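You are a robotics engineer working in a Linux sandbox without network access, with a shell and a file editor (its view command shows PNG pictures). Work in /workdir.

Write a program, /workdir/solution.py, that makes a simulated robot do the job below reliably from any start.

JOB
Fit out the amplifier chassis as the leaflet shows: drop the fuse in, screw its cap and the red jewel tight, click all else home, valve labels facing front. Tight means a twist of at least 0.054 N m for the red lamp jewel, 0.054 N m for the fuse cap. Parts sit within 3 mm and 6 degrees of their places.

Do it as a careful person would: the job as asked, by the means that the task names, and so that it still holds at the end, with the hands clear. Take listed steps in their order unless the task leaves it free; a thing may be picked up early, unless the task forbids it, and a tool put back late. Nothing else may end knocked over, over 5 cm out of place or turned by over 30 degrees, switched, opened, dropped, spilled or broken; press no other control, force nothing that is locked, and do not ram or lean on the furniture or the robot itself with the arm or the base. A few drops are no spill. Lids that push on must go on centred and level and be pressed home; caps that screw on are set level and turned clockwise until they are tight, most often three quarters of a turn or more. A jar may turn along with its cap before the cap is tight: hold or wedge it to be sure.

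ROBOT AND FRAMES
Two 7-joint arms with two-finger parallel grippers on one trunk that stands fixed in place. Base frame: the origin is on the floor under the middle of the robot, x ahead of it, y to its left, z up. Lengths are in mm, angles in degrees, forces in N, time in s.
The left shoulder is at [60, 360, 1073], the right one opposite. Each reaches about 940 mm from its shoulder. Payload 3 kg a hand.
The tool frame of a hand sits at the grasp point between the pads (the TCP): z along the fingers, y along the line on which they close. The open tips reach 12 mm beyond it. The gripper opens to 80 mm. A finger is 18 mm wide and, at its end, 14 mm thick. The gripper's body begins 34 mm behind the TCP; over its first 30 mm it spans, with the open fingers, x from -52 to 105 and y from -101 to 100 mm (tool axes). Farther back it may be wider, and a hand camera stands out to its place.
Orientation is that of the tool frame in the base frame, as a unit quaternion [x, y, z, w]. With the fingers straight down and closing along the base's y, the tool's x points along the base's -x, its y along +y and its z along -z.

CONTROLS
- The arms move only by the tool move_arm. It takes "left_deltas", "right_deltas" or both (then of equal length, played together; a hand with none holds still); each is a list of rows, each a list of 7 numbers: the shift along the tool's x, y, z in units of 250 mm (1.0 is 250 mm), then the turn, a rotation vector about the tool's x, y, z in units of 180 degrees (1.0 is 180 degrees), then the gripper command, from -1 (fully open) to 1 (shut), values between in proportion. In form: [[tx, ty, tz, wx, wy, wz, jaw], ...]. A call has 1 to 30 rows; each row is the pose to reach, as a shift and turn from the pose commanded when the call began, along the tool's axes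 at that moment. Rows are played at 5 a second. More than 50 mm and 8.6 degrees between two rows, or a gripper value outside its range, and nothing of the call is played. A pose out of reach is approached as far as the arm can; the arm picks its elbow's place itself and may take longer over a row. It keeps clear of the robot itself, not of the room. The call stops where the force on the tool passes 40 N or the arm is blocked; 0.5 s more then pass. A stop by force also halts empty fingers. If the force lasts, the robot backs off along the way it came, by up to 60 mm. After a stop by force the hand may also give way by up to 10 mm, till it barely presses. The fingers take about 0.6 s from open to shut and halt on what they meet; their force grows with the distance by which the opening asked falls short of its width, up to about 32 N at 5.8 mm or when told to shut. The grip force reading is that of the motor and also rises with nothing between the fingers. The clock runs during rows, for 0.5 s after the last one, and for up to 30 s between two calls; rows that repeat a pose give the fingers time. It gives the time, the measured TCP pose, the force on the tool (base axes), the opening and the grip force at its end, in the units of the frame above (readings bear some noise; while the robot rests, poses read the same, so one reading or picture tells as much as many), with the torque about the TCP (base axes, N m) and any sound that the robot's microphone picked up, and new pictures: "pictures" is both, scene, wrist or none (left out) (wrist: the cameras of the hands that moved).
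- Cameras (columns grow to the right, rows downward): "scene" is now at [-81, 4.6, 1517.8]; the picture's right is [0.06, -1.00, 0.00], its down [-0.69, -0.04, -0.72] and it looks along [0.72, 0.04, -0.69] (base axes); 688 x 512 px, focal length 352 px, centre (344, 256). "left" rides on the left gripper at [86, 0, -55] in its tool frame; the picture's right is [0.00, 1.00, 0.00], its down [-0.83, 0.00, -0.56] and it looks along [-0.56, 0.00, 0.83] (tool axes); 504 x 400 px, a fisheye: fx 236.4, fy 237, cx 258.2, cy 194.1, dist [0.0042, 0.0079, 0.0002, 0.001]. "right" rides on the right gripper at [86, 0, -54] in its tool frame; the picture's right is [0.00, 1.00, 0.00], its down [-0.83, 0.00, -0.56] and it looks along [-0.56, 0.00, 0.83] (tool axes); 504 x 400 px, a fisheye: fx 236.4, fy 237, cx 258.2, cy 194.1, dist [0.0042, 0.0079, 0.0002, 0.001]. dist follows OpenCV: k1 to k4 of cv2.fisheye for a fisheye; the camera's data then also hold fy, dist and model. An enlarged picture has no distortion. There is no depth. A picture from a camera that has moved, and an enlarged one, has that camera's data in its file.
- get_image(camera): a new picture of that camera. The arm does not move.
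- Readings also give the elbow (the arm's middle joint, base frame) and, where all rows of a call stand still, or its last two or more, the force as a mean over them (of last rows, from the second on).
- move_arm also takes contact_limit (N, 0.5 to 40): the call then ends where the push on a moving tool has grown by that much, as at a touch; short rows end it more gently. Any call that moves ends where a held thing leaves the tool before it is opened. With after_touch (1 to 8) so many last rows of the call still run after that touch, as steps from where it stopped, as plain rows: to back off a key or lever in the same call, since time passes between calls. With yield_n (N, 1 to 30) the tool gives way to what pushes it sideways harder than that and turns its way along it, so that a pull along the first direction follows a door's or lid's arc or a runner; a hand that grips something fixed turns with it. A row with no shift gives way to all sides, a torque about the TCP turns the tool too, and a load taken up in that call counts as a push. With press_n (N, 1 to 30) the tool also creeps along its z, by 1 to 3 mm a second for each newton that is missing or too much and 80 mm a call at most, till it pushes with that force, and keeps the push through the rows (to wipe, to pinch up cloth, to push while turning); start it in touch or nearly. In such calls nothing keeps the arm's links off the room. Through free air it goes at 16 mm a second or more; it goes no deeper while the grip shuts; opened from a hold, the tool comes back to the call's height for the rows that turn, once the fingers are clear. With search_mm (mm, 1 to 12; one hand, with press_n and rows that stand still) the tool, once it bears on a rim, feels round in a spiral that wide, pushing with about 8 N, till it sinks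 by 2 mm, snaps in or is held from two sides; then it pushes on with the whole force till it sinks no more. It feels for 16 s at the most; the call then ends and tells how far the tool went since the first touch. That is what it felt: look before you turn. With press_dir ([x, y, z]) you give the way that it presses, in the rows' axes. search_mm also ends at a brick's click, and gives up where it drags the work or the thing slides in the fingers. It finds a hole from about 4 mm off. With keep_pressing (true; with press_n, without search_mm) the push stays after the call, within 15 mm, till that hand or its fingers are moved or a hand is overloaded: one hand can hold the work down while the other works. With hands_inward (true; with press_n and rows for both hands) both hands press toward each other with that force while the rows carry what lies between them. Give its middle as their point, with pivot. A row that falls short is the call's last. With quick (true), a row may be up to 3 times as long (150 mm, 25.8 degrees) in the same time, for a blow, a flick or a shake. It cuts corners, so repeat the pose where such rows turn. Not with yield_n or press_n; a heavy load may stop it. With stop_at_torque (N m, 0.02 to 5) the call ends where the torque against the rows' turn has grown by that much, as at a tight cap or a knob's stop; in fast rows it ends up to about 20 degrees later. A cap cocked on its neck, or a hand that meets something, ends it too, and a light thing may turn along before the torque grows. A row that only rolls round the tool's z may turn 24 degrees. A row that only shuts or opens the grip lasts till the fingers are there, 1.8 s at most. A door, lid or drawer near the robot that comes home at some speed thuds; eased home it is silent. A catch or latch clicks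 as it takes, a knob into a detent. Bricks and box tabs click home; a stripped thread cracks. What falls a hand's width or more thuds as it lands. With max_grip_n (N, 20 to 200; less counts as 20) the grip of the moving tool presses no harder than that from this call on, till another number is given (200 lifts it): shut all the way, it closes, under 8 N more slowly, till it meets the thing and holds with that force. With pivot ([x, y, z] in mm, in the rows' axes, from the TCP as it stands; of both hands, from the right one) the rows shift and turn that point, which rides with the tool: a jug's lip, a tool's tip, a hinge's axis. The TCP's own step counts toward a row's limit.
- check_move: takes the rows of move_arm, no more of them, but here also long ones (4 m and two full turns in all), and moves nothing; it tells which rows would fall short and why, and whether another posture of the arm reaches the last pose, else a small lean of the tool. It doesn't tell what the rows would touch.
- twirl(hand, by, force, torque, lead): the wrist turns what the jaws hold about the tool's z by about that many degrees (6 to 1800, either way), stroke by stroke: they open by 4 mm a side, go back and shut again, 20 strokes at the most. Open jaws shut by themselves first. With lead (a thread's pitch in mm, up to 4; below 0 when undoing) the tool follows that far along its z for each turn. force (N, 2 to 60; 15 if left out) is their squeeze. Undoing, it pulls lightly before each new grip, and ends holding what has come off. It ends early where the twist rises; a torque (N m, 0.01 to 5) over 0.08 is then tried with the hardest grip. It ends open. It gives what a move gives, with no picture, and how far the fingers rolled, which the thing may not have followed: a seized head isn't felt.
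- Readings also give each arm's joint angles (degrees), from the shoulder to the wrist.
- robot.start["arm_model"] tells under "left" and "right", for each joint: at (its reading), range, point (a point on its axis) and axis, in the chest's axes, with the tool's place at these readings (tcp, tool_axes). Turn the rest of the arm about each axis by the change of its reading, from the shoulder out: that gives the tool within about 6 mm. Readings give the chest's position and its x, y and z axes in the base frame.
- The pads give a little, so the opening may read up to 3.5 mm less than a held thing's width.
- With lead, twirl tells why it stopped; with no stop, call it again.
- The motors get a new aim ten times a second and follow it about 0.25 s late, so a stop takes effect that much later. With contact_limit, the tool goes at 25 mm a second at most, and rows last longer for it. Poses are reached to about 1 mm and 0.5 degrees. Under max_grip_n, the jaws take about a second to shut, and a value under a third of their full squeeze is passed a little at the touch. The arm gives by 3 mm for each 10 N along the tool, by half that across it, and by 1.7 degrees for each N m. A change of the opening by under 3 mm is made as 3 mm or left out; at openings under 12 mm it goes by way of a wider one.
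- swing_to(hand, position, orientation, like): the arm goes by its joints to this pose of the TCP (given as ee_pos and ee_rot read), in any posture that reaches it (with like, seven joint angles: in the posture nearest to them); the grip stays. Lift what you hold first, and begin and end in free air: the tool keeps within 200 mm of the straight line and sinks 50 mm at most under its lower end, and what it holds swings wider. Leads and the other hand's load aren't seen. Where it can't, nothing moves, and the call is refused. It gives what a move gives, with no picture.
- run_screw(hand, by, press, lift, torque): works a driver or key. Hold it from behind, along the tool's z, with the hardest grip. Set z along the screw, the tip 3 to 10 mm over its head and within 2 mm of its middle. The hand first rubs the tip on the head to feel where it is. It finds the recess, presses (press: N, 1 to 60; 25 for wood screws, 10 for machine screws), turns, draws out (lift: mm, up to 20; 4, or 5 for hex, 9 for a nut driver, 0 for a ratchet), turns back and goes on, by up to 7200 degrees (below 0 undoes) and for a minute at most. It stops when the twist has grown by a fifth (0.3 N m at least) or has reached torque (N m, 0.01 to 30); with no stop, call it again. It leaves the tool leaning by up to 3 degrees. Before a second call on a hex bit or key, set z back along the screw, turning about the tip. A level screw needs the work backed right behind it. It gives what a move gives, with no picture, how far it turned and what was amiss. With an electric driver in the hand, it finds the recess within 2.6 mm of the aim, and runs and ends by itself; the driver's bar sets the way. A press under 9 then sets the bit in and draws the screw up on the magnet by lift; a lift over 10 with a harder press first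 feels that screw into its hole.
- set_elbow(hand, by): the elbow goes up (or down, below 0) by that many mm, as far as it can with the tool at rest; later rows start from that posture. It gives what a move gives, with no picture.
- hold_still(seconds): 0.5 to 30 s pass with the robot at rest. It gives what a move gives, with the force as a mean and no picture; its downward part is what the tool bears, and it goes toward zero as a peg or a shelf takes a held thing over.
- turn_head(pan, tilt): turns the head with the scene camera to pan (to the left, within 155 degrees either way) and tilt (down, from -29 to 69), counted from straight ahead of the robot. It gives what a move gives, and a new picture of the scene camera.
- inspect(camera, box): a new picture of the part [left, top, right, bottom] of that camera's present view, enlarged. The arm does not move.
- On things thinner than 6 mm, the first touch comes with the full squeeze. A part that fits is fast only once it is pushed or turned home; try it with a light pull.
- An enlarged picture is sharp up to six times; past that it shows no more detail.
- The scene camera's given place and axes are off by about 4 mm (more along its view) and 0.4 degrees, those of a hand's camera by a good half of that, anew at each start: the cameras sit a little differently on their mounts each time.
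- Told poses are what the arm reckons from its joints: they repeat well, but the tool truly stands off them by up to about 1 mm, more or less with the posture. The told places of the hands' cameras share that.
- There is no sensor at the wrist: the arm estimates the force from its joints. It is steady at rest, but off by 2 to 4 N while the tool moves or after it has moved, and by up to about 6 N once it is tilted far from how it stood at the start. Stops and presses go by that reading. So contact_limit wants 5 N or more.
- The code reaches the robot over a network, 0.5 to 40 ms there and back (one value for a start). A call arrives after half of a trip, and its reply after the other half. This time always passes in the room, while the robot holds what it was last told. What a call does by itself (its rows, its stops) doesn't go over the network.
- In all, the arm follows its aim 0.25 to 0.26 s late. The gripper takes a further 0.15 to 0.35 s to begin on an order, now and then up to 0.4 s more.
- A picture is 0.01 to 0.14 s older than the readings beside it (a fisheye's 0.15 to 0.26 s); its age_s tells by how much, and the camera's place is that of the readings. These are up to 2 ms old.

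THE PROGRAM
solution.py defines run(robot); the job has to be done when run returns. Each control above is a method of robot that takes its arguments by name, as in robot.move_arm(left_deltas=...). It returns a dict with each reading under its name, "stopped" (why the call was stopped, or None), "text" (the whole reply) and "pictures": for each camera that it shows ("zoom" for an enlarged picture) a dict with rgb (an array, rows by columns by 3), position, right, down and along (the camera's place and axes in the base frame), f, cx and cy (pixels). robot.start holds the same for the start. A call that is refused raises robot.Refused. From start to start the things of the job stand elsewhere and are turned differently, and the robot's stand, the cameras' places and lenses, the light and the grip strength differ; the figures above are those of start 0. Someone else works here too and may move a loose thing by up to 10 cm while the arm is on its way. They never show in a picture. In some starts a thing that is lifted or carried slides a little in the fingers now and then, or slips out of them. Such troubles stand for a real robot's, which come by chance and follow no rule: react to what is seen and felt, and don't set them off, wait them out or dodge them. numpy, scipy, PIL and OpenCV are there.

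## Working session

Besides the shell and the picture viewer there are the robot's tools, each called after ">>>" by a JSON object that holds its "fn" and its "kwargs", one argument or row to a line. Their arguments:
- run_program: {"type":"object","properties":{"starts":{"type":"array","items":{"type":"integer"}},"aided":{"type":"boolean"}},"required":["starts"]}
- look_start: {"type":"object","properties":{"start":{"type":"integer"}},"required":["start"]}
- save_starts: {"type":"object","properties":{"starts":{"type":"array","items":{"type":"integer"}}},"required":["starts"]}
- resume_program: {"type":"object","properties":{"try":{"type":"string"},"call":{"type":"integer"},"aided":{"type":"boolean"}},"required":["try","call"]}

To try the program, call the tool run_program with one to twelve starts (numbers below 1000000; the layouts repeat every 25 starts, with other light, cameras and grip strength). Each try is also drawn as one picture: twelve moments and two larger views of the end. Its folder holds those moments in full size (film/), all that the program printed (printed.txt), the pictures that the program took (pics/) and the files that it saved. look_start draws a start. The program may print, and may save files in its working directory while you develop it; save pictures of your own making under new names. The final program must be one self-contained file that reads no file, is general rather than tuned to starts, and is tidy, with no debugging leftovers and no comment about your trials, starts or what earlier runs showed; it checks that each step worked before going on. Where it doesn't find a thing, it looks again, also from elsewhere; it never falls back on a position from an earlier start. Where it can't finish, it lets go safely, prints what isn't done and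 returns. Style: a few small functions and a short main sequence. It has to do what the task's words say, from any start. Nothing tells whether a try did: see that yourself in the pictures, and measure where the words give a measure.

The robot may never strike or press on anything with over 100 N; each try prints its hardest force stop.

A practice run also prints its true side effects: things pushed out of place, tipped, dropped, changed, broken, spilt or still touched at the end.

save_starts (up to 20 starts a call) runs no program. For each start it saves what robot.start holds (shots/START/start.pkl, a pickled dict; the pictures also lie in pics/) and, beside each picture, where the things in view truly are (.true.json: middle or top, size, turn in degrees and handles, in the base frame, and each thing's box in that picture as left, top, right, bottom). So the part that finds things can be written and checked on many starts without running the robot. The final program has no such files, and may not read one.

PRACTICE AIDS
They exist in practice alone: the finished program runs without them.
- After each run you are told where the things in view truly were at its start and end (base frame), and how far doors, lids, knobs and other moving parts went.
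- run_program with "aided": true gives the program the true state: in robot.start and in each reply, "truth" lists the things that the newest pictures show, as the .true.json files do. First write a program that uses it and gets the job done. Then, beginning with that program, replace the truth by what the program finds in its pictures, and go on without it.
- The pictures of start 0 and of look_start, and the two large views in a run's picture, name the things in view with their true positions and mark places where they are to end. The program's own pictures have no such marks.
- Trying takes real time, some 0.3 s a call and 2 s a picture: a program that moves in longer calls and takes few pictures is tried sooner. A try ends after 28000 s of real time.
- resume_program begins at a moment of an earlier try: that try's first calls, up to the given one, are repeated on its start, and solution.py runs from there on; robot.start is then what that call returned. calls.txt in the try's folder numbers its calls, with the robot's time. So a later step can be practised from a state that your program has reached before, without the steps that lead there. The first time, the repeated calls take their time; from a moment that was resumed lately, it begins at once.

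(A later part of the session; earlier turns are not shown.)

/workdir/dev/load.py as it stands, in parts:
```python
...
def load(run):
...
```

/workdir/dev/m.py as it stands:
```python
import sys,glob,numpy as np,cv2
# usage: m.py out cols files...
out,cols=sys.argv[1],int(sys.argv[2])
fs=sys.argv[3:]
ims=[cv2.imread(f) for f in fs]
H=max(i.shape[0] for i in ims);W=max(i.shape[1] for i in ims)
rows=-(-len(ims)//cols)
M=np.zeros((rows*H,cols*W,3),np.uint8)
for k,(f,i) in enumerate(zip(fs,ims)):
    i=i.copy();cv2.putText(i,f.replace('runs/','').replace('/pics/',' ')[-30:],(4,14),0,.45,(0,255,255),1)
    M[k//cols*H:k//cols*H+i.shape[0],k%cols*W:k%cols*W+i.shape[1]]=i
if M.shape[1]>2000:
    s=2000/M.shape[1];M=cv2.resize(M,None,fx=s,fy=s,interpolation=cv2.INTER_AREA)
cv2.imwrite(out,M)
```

View /workdir/runs/020_start17/film.png

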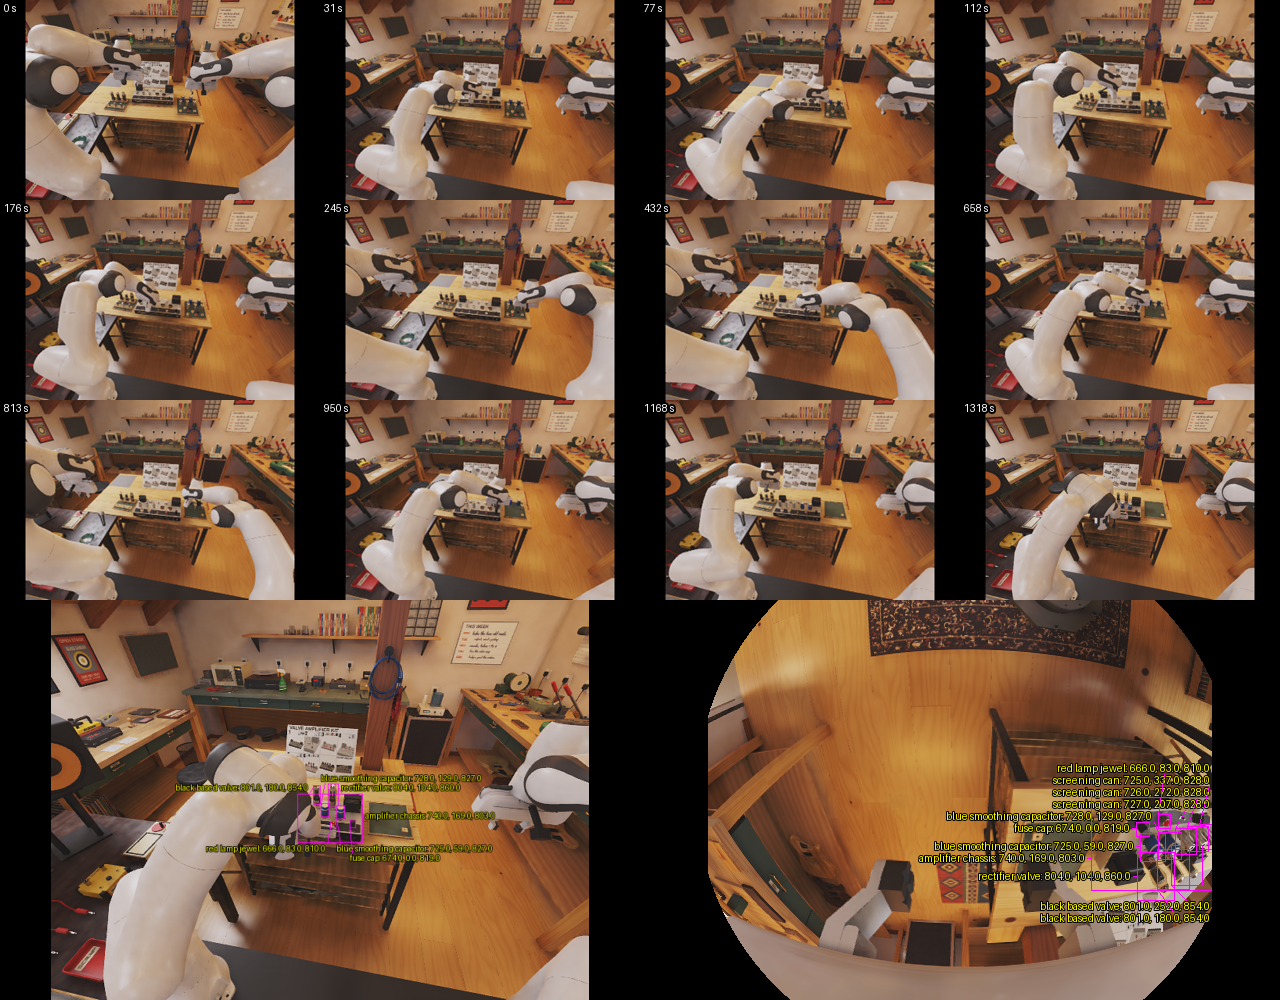

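```bash
cd /workdir && grep ">" runs/020_start17/notes.txt | cut -c1-200 | head -12; python3 - <<'E'
import pickle,numpy as np
np.set_printoptions(precision=1,suppress=True)
for r in ('020_start17','020_start2'):
    L=pickle.load(open(f'runs/{r}/log.pkl','rb'))
    k=[i for i,l in enumerate(L) if l[0]==(786 if '17' in r else 662)][0]
    for n,name,kw,rec in L[k:k+8]:
        if 'left_ee_pos' in rec: print(n,name,kw,rec['time_s'],rec['left_ee_pos'],rec['left_wrist_force'],rec['left_wrist_torque'],rec['left_joint angles'],rec['left_elbow'],rec['stopped'])
E
ls runs/020_start17/film; tail -3 runs/020_start17/calls.txt
```

```text
#42    > move_arm stopped in row 10 (left hand): the held thing left the tool
#67    > move_arm stopped in row 10 (left hand): the held thing left the tool
#94    > move_arm stopped in row 10 (left hand): the held thing left the tool
#123    > move_arm stopped in row 9 (left hand): the held thing left the tool
#150    > move_arm stopped in row 10 (left hand): the held thing left the tool
#226    > twirl fingers rolled: 817.0 | strokes: 7
#227    > twirl stopped: the force on the tool passed its limit at 40 N (the readings are from after the stop) | fingers rolled: 190.0 | strokes: 2
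#228    > twirl fingers rolled: 22.0 | strokes: 2 | stopped: the twist at the wrist rose to the torque asked for
#275    > twirl fingers rolled: 980.0 | strokes: 6
#276    > twirl fingers rolled: 86.0 | strokes: 3 | stopped: the twist at the wrist rose to the torque asked for
#323    > move_arm the left tool went since the first touch: [-0.5, 0.3, -1.2] | heard: snap | stopped in row 6 (left hand): it sank and bears again, or is held from two sides
#384    > move_arm the left tool went since the first touch: [-0.3, 0.3, -1.2] | heard: snap | stopped in row 6 (left hand): it sank and bears again, or is held from two sides
787 move_arm {} 1311.2 [601.7, 167.1, 860.0] [0.0, 0.7, 0.1] [-0.12, -0.14, -0.01] [52.5, 26.1, -37.7, 134.8, -43.5, -6.1, 67.6] [220.0, 234.0, 1327.9] None
788 move_arm {} 1312.4 [601.0, 165.7, 821.3] [-1.1, -0.1, 0.0] [0.04, -0.27, -0.01] [54.4, 34.1, -39.4, 133.3, -41.4, -12.1, 69.0] [236.9, 202.9, 1299.2] None
789 move_arm {} 1313.5 [600.5, 166.8, 820.9] [-0.9, -0.2, 0.0] [-0.1, -0.23, -0.04] [54.3, 34.1, -39.4, 133.4, -41.4, -12.2, 68.9] [236.9, 204.1, 1298.9] None
790 move_arm {} 1314.6 [601.8, 166.9, 822.2] [-1.2, 0.9, -0.9] [-0.17, -0.22, -0.18] [52.7, 33.3, -37.9, 133.1, -41.7, -10.9, 68.9] [238.1, 209.0, 1301.0] None
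791 move_arm {} 1315.7 [601.5, 166.5, 781.5] [-0.8, 0.5, 0.3] [0.01, -0.06, 0.06] [56.1, 43.3, -41.8, 129.9, -44.3, -18.2, 76.7] [252.1, 174.2, 1261.2] None
792 move_arm {} 1317.6 [621.1, 164.8, 778.2] [-0.8, 0.4, 0.9] [0.03, -0.22, -0.13] [48.8, 42.2, -35.4, 125.6, -46.4, -13.5, 75.4] [269.1, 194.0, 1262.2] stopped in row 8 (left hand): the force on the tool passed its limit at 43 N (the readings are from after the stop); the commanded pose is now the measured one
663 move_arm {} 1188.4 [597.6, 168.9, 847.6] [0.1, -2.0, -2.2] [0.34, -0.14, -0.07] [53.5, 28.6, -39.2, 135.2, -44.2, -9.5, 68.2] [225.0, 224.9, 1319.9] None
664 move_arm {} 1189.5 [597.1, 167.9, 821.7] [-1.3, -1.3, -1.6] [0.05, -0.23, 0.04] [54.3, 33.7, -39.7, 134.0, -42.5, -12.7, 68.6] [236.1, 205.0, 1300.0] None
665 move_arm {} 1190.6 [598.1, 168.1, 821.5] [-0.1, -1.1, -2.4] [-0.04, -0.19, -0.03] [54.0, 33.7, -39.4, 133.8, -42.5, -12.6, 68.6] [237.0, 205.9, 1300.2] None
666 move_arm {} 1191.7 [597.9, 169.1, 821.7] [0.9, -0.1, -1.5] [-0.08, -0.01, -0.09] [54.3, 33.7, -39.7, 133.9, -42.2, -12.4, 68.8] [235.9, 204.9, 1300.1] None
667 move_arm {} 1193.0 [597.1, 168.0, 781.0] [-0.3, 0.6, -1.3] [0.03, -0.11, -0.15] [56.7, 43.6, -43.0, 130.2, -47.2, -19.3, 78.7] [251.0, 172.1, 1260.2] None
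668 move_arm {} 1199.1 [744.3, 168.3, 780.1] [-25.2, -1.6, -1.8] [0.03, -0.05, -0.11] [17.3, 47.8, -6.3, 101.6, -46.6, 3.0, 59.8] [338.8, 283.0, 1225.0] None
669 move_arm {} 1200.0 [722.6, 169.9, 783.0] [-0.9, 0.2, -0.9] [0.04, 0.06, -0.19] [23.2, 45.6, -12.9, 106.7, -48.3, -1.4, 65.1] [326.1, 266.0, 1236.8] None
00_0s.png
01_31s.png
02_77s.png
03_112s.png
04_176s.png
05_245s.png
06_432s.png
07_658s.png
08_813s.png
09_950s.png
10_1168s.png
11_1318s.png
790 1314.6 s move_arm
791 1315.7 s move_arm
792 1317.6 s move_arm
```

```bash
cd /workdir && python3 - <<'E'
import pickle,numpy as np,glob
from scipy.spatial.transform import Rotation as R
np.set_printoptions(precision=1,suppress=True)
for r in ('020_start17','020_start2'):
    L=pickle.load(open(f'runs/{r}/log.pkl','rb'))
    print(r,'grip',max(l[3].get('left_grip_force',0) for l in L),max(l[3].get('right_grip_force',0) for l in L))
    for i,(n,name,kw,rec) in enumerate(L):
        if name=='twirl' or (i+1<len(L) and L[i+1][1]=='twirl'):
            print(n,name,rec['time_s'],rec['right_ee_pos'],R.from_quat(rec['right_ee_rot']).as_euler('zyx',degrees=True),rec['right_wrist_force'],rec['right_joint angles'],rec['right_opening'])
E
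grep -h twirl runs/01[3-9]*/notes.txt | cut -c1-170 | head -30; python3 -c "
import pickle
d=pickle.load(open('/workdir/shots/2/start.pkl','rb'))
for j in d['arm_model']['right']['joints'] if isinstance(d['arm_model']['right'],dict) and 'joints' in d['arm_model']['right'] else [d['arm_model']['right']]: print(j)"
```

```text
020_start17 grip 38.8 38.9
225 move_arm 293.2 [671.8, 0.2, 833.3] [ 179.    -0.2 -179.8] [-0.5, -2.1, -1.5] [19.3, 46.2, 13.7, 86.7, -12.9, 48.7, 36.5] 34.2
226 twirl 355.4 [670.9, -0.5, 832.4] [-105.4    0.  -180. ] [-0.2, -0.3, 0.6] [37.3, 45.4, -8.4, 87.3, 8.1, 47.9, 100.6] 33.2
227 twirl 377.5 [670.9, -0.6, 831.9] [  84.4   -0.3 -179.7] [-0.1, -1.6, 1.3] [12.7, 47.8, 22.0, 86.7, -20.7, 49.7, -54.0] 20.2
228 twirl 390.6 [670.5, -0.4, 831.7] [ 122.1   -0.2 -179.7] [0.0, -1.0, 0.2] [18.1, 46.3, 15.0, 87.3, -14.0, 48.2, -19.8] 31.8
274 move_arm 442.2 [662.5, 83.5, 822.1] [178.9   0.1 179.7] [0.3, -1.0, -0.1] [36.4, 53.7, 0.0, 73.1, -0.3, 53.2, 35.5] 36.4
275 twirl 504.4 [662.4, 83.1, 818.9] [-101.1   -0.4 -180. ] [-0.3, -2.1, 0.9] [44.6, 54.8, -11.8, 72.7, 12.3, 53.9, 109.3] 34.9
276 twirl 528.5 [662.7, 83.4, 818.7] [117.2  -0.1 179.9] [0.5, -1.5, 0.9] [27.3, 54.9, 12.8, 72.8, -12.9, 53.8, -20.3] 34.2
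020_start2 grip 42.9 42.7
139 move_arm 181.7 [664.7, 0.1, 832.8] [179.8  -0.1 180. ] [2.0, 0.8, -1.5] [21.1, 45.0, 11.7, 88.7, -11.1, 47.6, 36.7] 34.2
140 twirl 247.4 [664.9, 0.3, 831.4] [ -58.7    0.1 -179.9] [0.9, -0.2, -1.3] [78.8, 77.4, -73.0, 84.2, 75.3, 74.7, 119.8] 33.0
141 twirl 284.9 [665.1, 0.8, 831.2] [-58.7   0.2 179.9] [1.1, -0.1, -1.3] [79.0, 78.3, -73.8, 83.9, 76.0, 75.3, 119.9] 19.9
142 twirl 314.8 [665.0, 0.6, 831.1] [ -58.7   -0.1 -179.8] [1.5, 0.4, -1.2] [78.8, 78.3, -73.9, 83.8, 76.3, 75.7, 119.7] 19.9
172 move_arm 352.4 [658.2, 83.6, 822.3] [ 179.8    0.1 -180. ] [1.4, 0.5, -1.5] [77.0, 83.0, -74.8, 70.1, 78.0, 78.2, 8.9] 35.8
173 twirl 416.5 [658.0, 83.8, 819.3] [ -89.5    0.3 -179.7] [1.2, 0.1, -0.2] [53.1, 55.9, -23.3, 74.4, 23.9, 53.9, 115.6] 35.3
174 twirl 440.6 [657.7, 83.7, 819.0] [ 178.1    0.3 -179.9] [-0.7, 0.2, -0.7] [40.4, 53.1, -5.2, 75.0, 5.2, 51.7, 32.0] 35.3
#11    > twirl fingers rolled: 720.0 | strokes: 6
#11 twirled [-67.18 -168.75 35.9] F [-0.9 -0.2 0.5] T [-0.05 -0.21 -0.05] open [32.2]
#12    > twirl fingers rolled: 361.0 | strokes: 7 | stopped: the twist at the wrist rose to the torque asked for
#12 twirled [-67.38 -168.75 34.7] F [-1.1 -0.4 0] T [0.08 0 0.05] open [32.2]
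#49    > twirl fingers rolled: 720.0 | strokes: 5
#49 twirled [-74.95 -85.61 23.6] F [-0.2 1 0.9] T [-0.14 -0.2 0.02] open [34.8]
#50    > twirl fingers rolled: 331.0 | strokes: 4 | stopped: the twist at the wrist rose to the torque asked for
#50 twirled [-74.85 -85.71 23.1] F [-1.5 1.2 0.5] T [0 -0.28 0.02] open [35.2]
#8    > twirl fingers rolled: 2.0 | strokes: 2 | stopped: the twist at the wrist rose to the torque asked for
#8 twirled 0.075 [-74.55 -85.71 22.9] F [-1.2 1.1 1] T [0 -0.26 0.04] open [35.2]
#9    > twirl fingers rolled: 2.0 | strokes: 2 | stopped: the twist at the wrist rose to the torque asked for
#9 twirled 0.1 [-74.45 -85.81 22.8] F [-1.2 0.8 0.6] T [-0.01 -0.1 0.11] open [35.6]
#10    > twirl fingers rolled: 2.0 | strokes: 2 | stopped: the twist at the wrist rose to the torque asked for
#10 twirled 0.1 [-74.45 -85.81 22.8] F [-0.9 0.4 0.3] T [0.07 -0.03 -0.01] open [34.6]
#11    > twirl fingers rolled: 2.0 | strokes: 2 | stopped: the twist at the wrist rose to the torque asked for
#11 twirled 0.13 [-74.75 -85.71 22.8] F [-0.8 0.1 0.6] T [-0.07 -0.05 0.19] open [34.6]
#12    > twirl fingers rolled: 1.0 | strokes: 2 | stopped: the twist at the wrist rose to the torque asked for
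#12 twirled 0.17 [-74.35 -85.91 22.8] F [-0.5 0.8 0.7] T [-0.21 -0.11 0.05] open [33.8]
#13    > twirl fingers rolled: 71.0 | strokes: 3 | stopped: the twist at the wrist rose to the torque asked for
#13 twirled 0.25 [-75.85 -86 22.9] F [-0.2 0.9 0.8] T [-0.18 -0.11 -0.01] open [34.8]
#14    > twirl fingers rolled: 120.0 | strokes: 2
#14 twirled 0.4 [-75.05 -85.31 22.4] F [-0.2 -0.3 0.5] T [0.06 -0.05 0.2] open [34]
#15    > twirl fingers rolled: 120.0 | strokes: 2
#15 twirled 0.6 [-75.65 -85.81 22.8] F [-0.7 0.5 2.1] T [0.04 -0.15 0.14] open [34.8]
{'at': [11.84, -7.85, 5.97, 125.74, 0.93, 62.06, 17.32], 'range': [[-164.0, 164.0], [-99.0, 99.0], [-164.0, 164.0], [6.0, 174.0], [-164.0, 164.0], [-33.0, 179.0], [-209.0, 119.0]], 'point': [[60.0, -360.0, 0.0], [60.0, -360.0, 0.0], [17.8, -368.9, 313.0], [95.6, -343.8, 324.2], [455.9, -230.0, 217.2], [455.9, -230.0, 217.2], [540.0, -203.7, 110.2]], 'axis': [[0.0, 0.0, 1.0], [-0.2052, 0.9787, 0.0], [-0.1336, -0.028, 0.9906], [-0.305, 0.9523, -0.0142], [0.8434, 0.2631, -0.4685], [-0.2977, 0.9546, 0.0002], [0.0001, 0.0002, -1.0]], 'slides': [False, False, False, False, False, False, False], 'tcp': [540.0, -203.7, 10.2], 'tool_axes': [[-1.0, 0.0, -0.0001], [0.0, 1.0, 0.0002], [0.0001, 0.0002, -1.0]]}
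```

```bash
cd /workdir && python3 dev/m.py dev/a.png 5 $(ls runs/020_start2/k*_pick.png | head -20) && python3 dev/m.py dev/b.png 5 $(ls runs/020_start17/k*_held.png | head -22 | sed -n '1,3p;5p;8p;9p;11p;12p;17,21p')
```

```text
(no output)
```

View /workdir/dev/a.png

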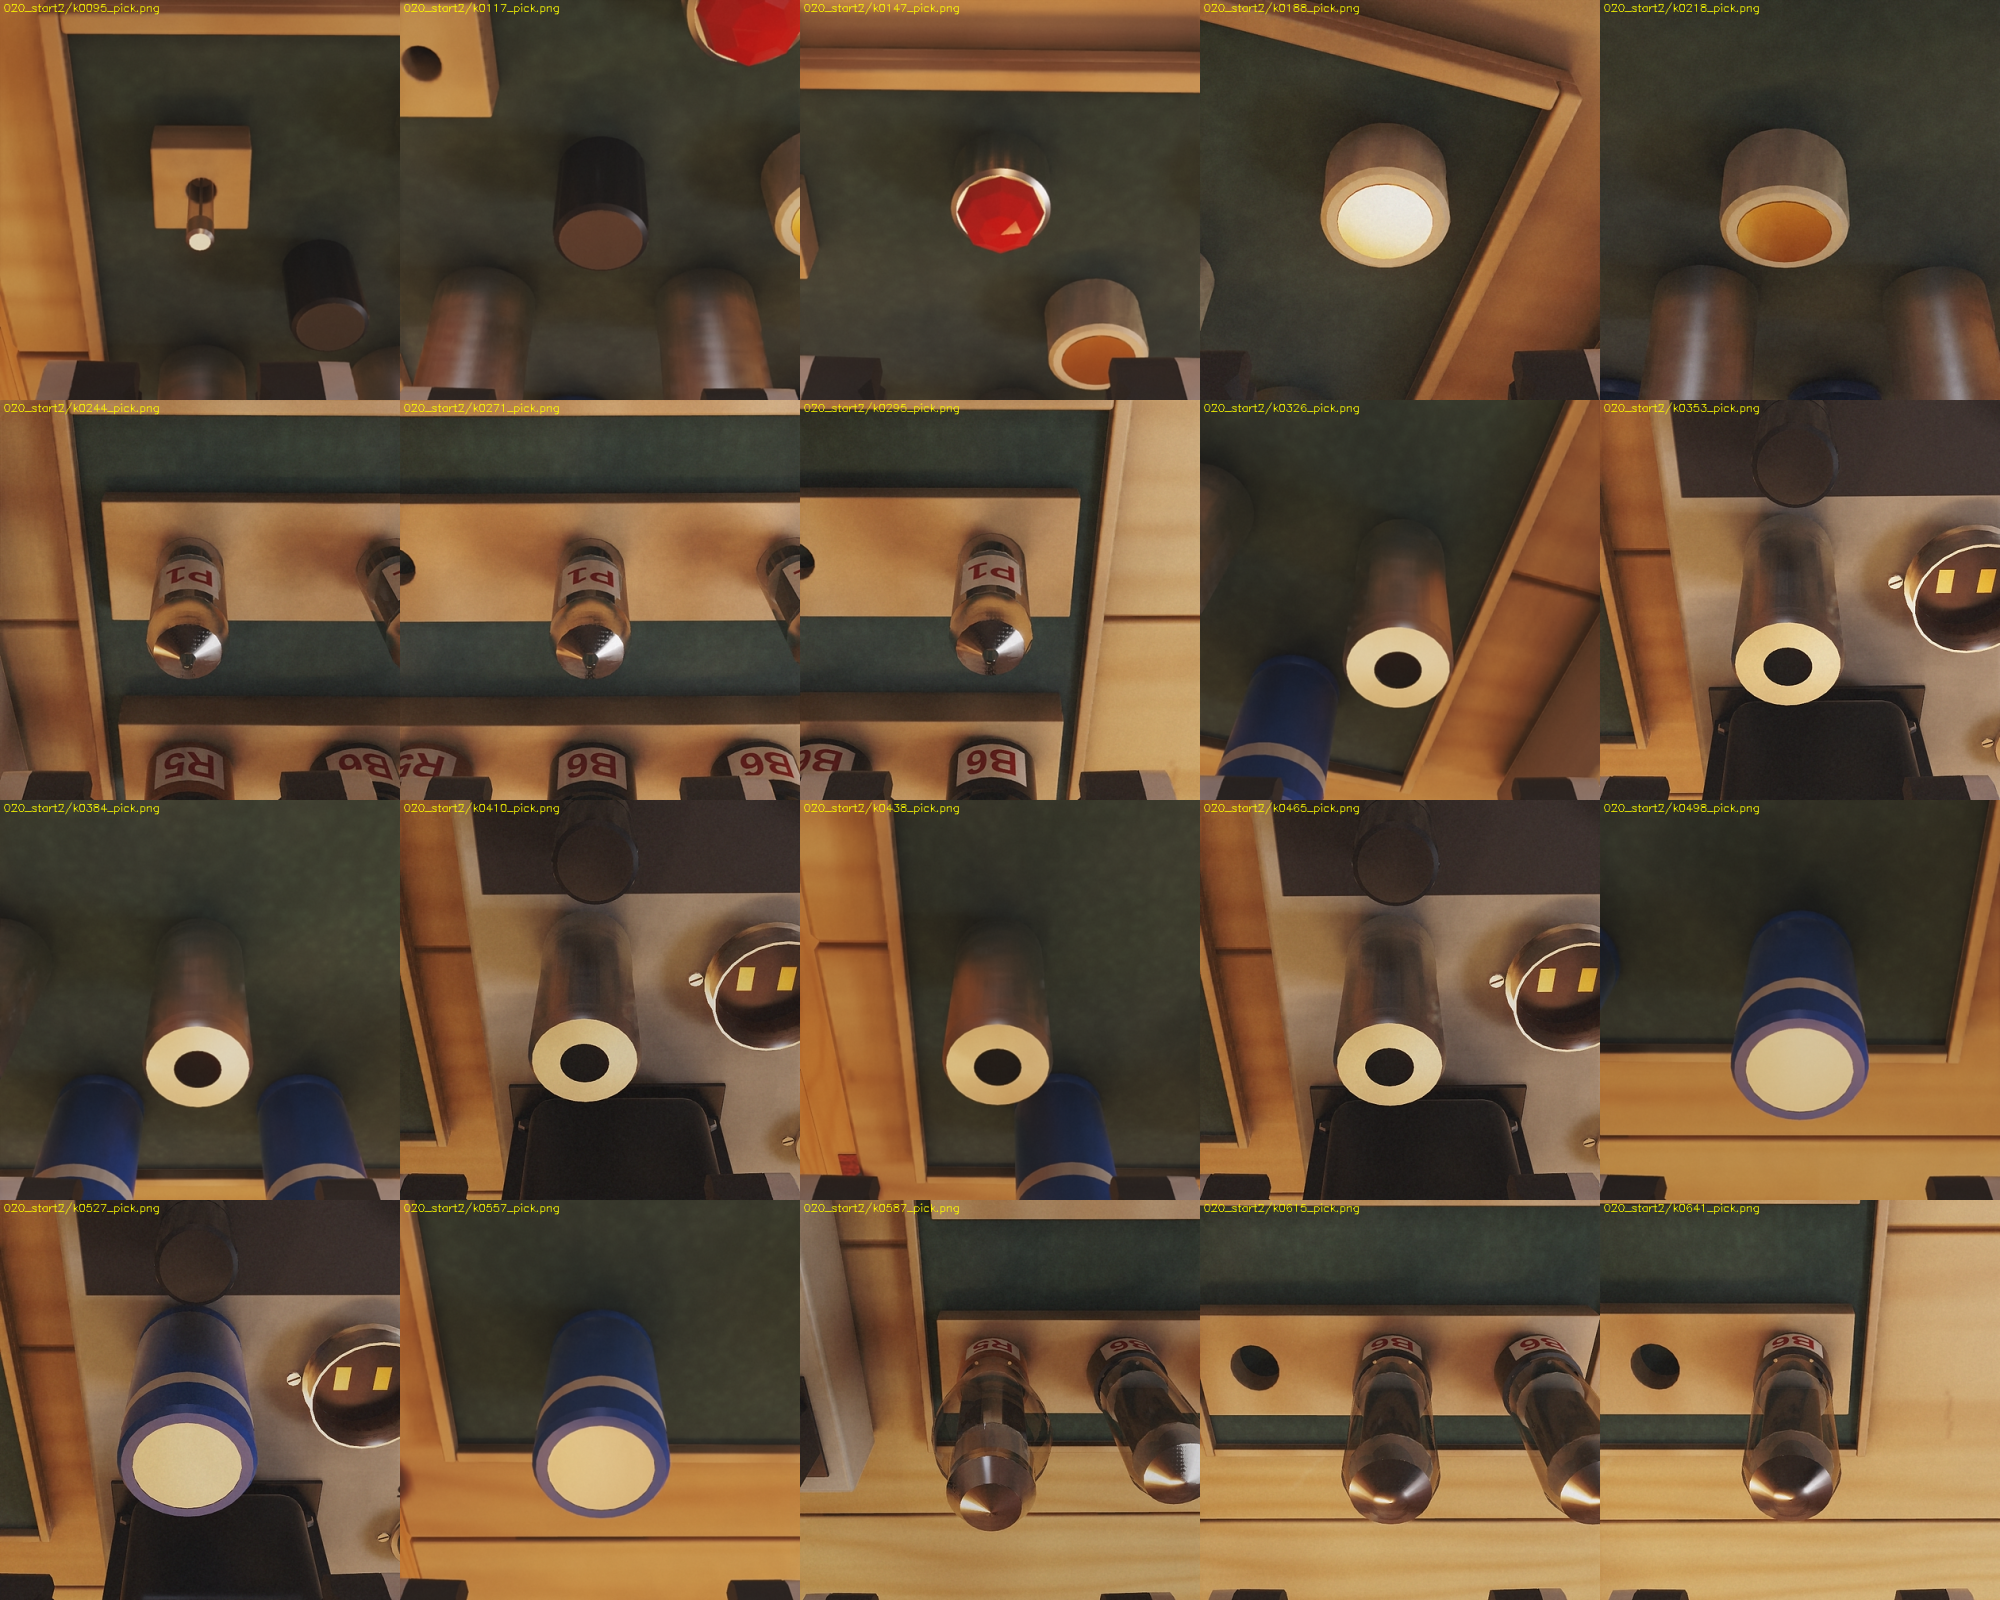

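View /workdir/dev/b.png

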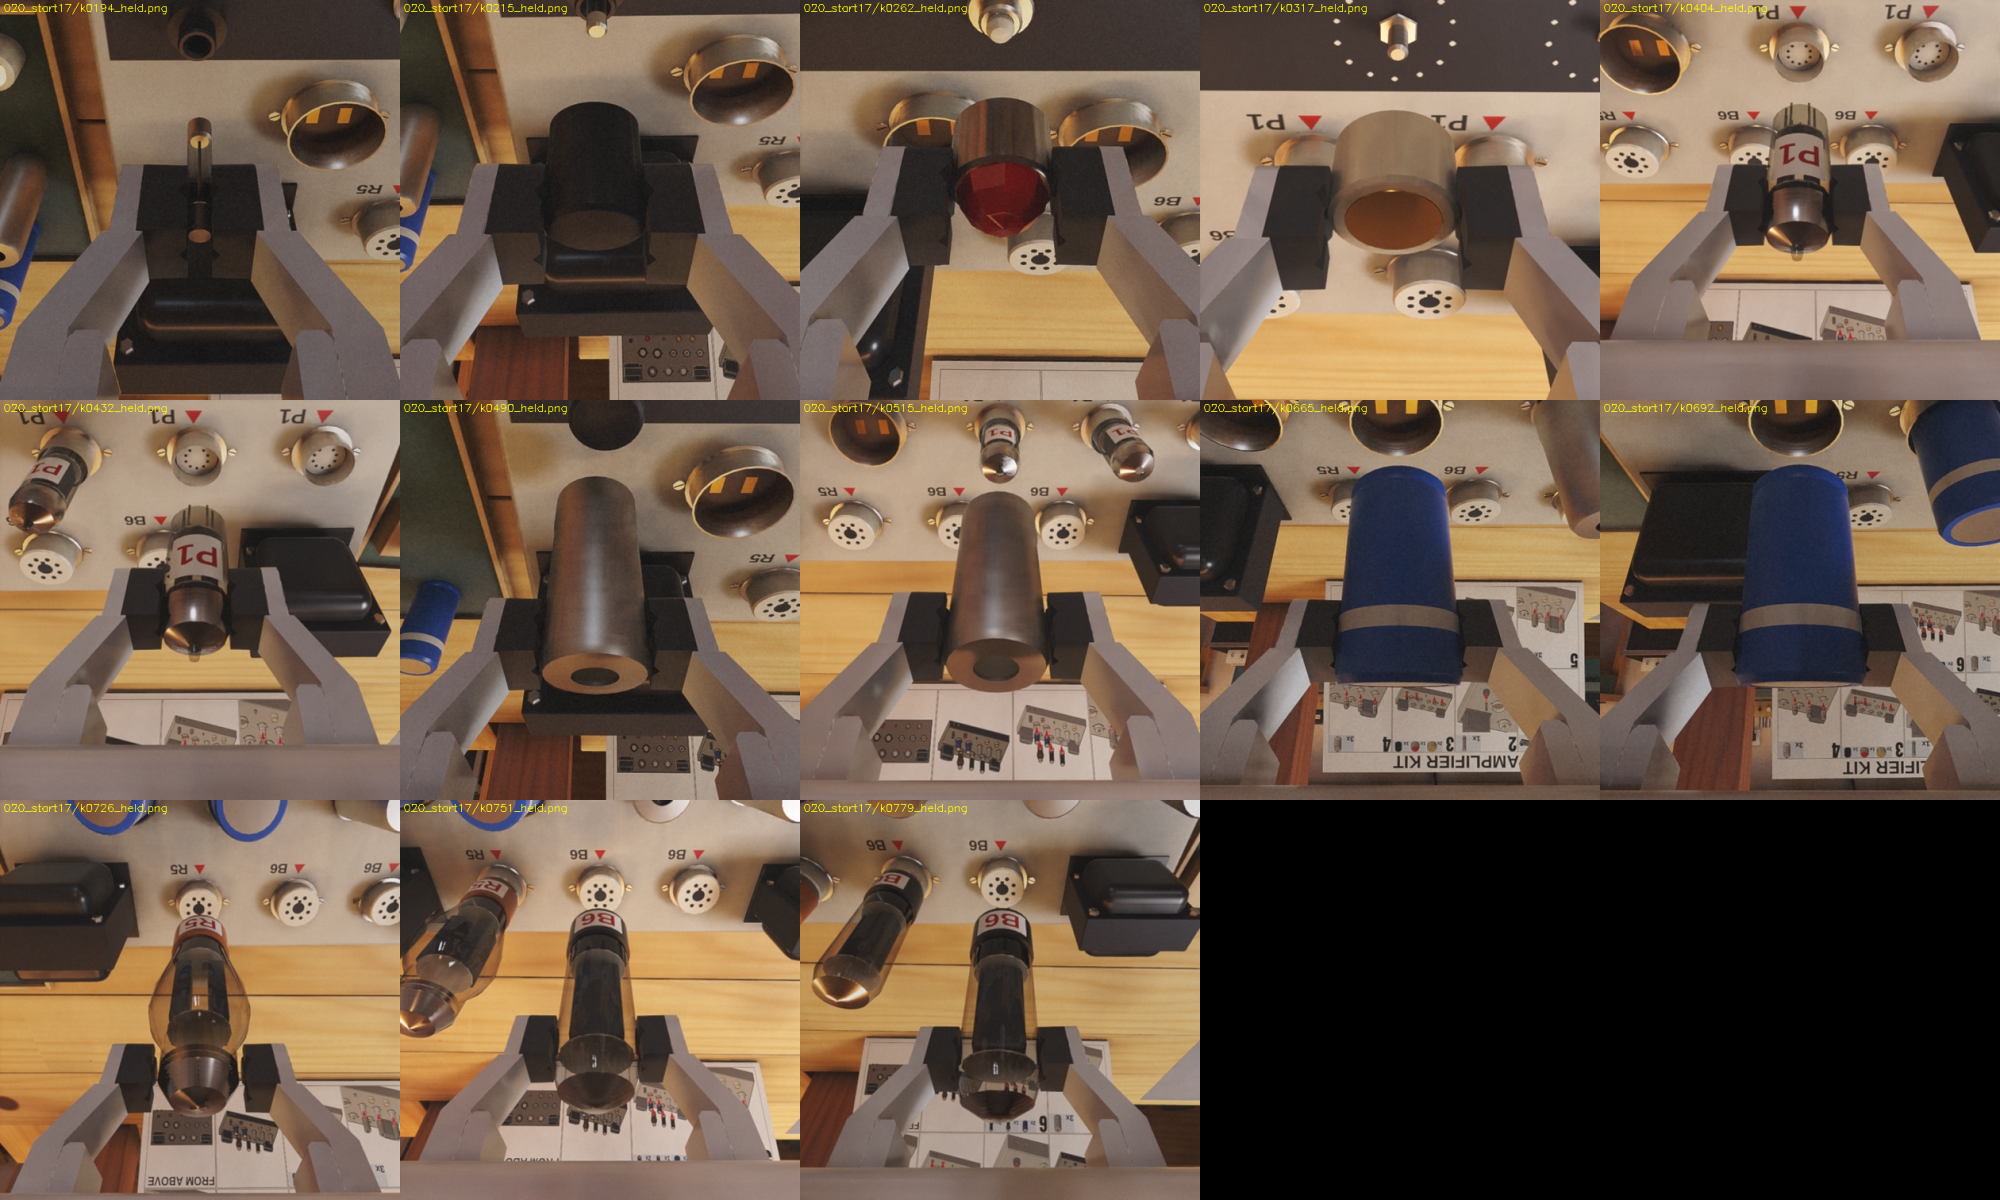

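```bash
cd /workdir && python3 dev/m.py dev/a.png 3 $(ls runs/020_start2/k*_scene.png | head -3) $(ls runs/020_start17/k*_scene.png | head -6) && python3 dev/m.py dev/b.png 6 $(ls runs/020_start2/k*_seat.png | sed -n '1,4p;6p;9p;12p;14p;15p') $(ls runs/020_start2/k*_done.png | sed -n '1,6p;8,12p;14p;16,18p')
```

```text
(no output)
```

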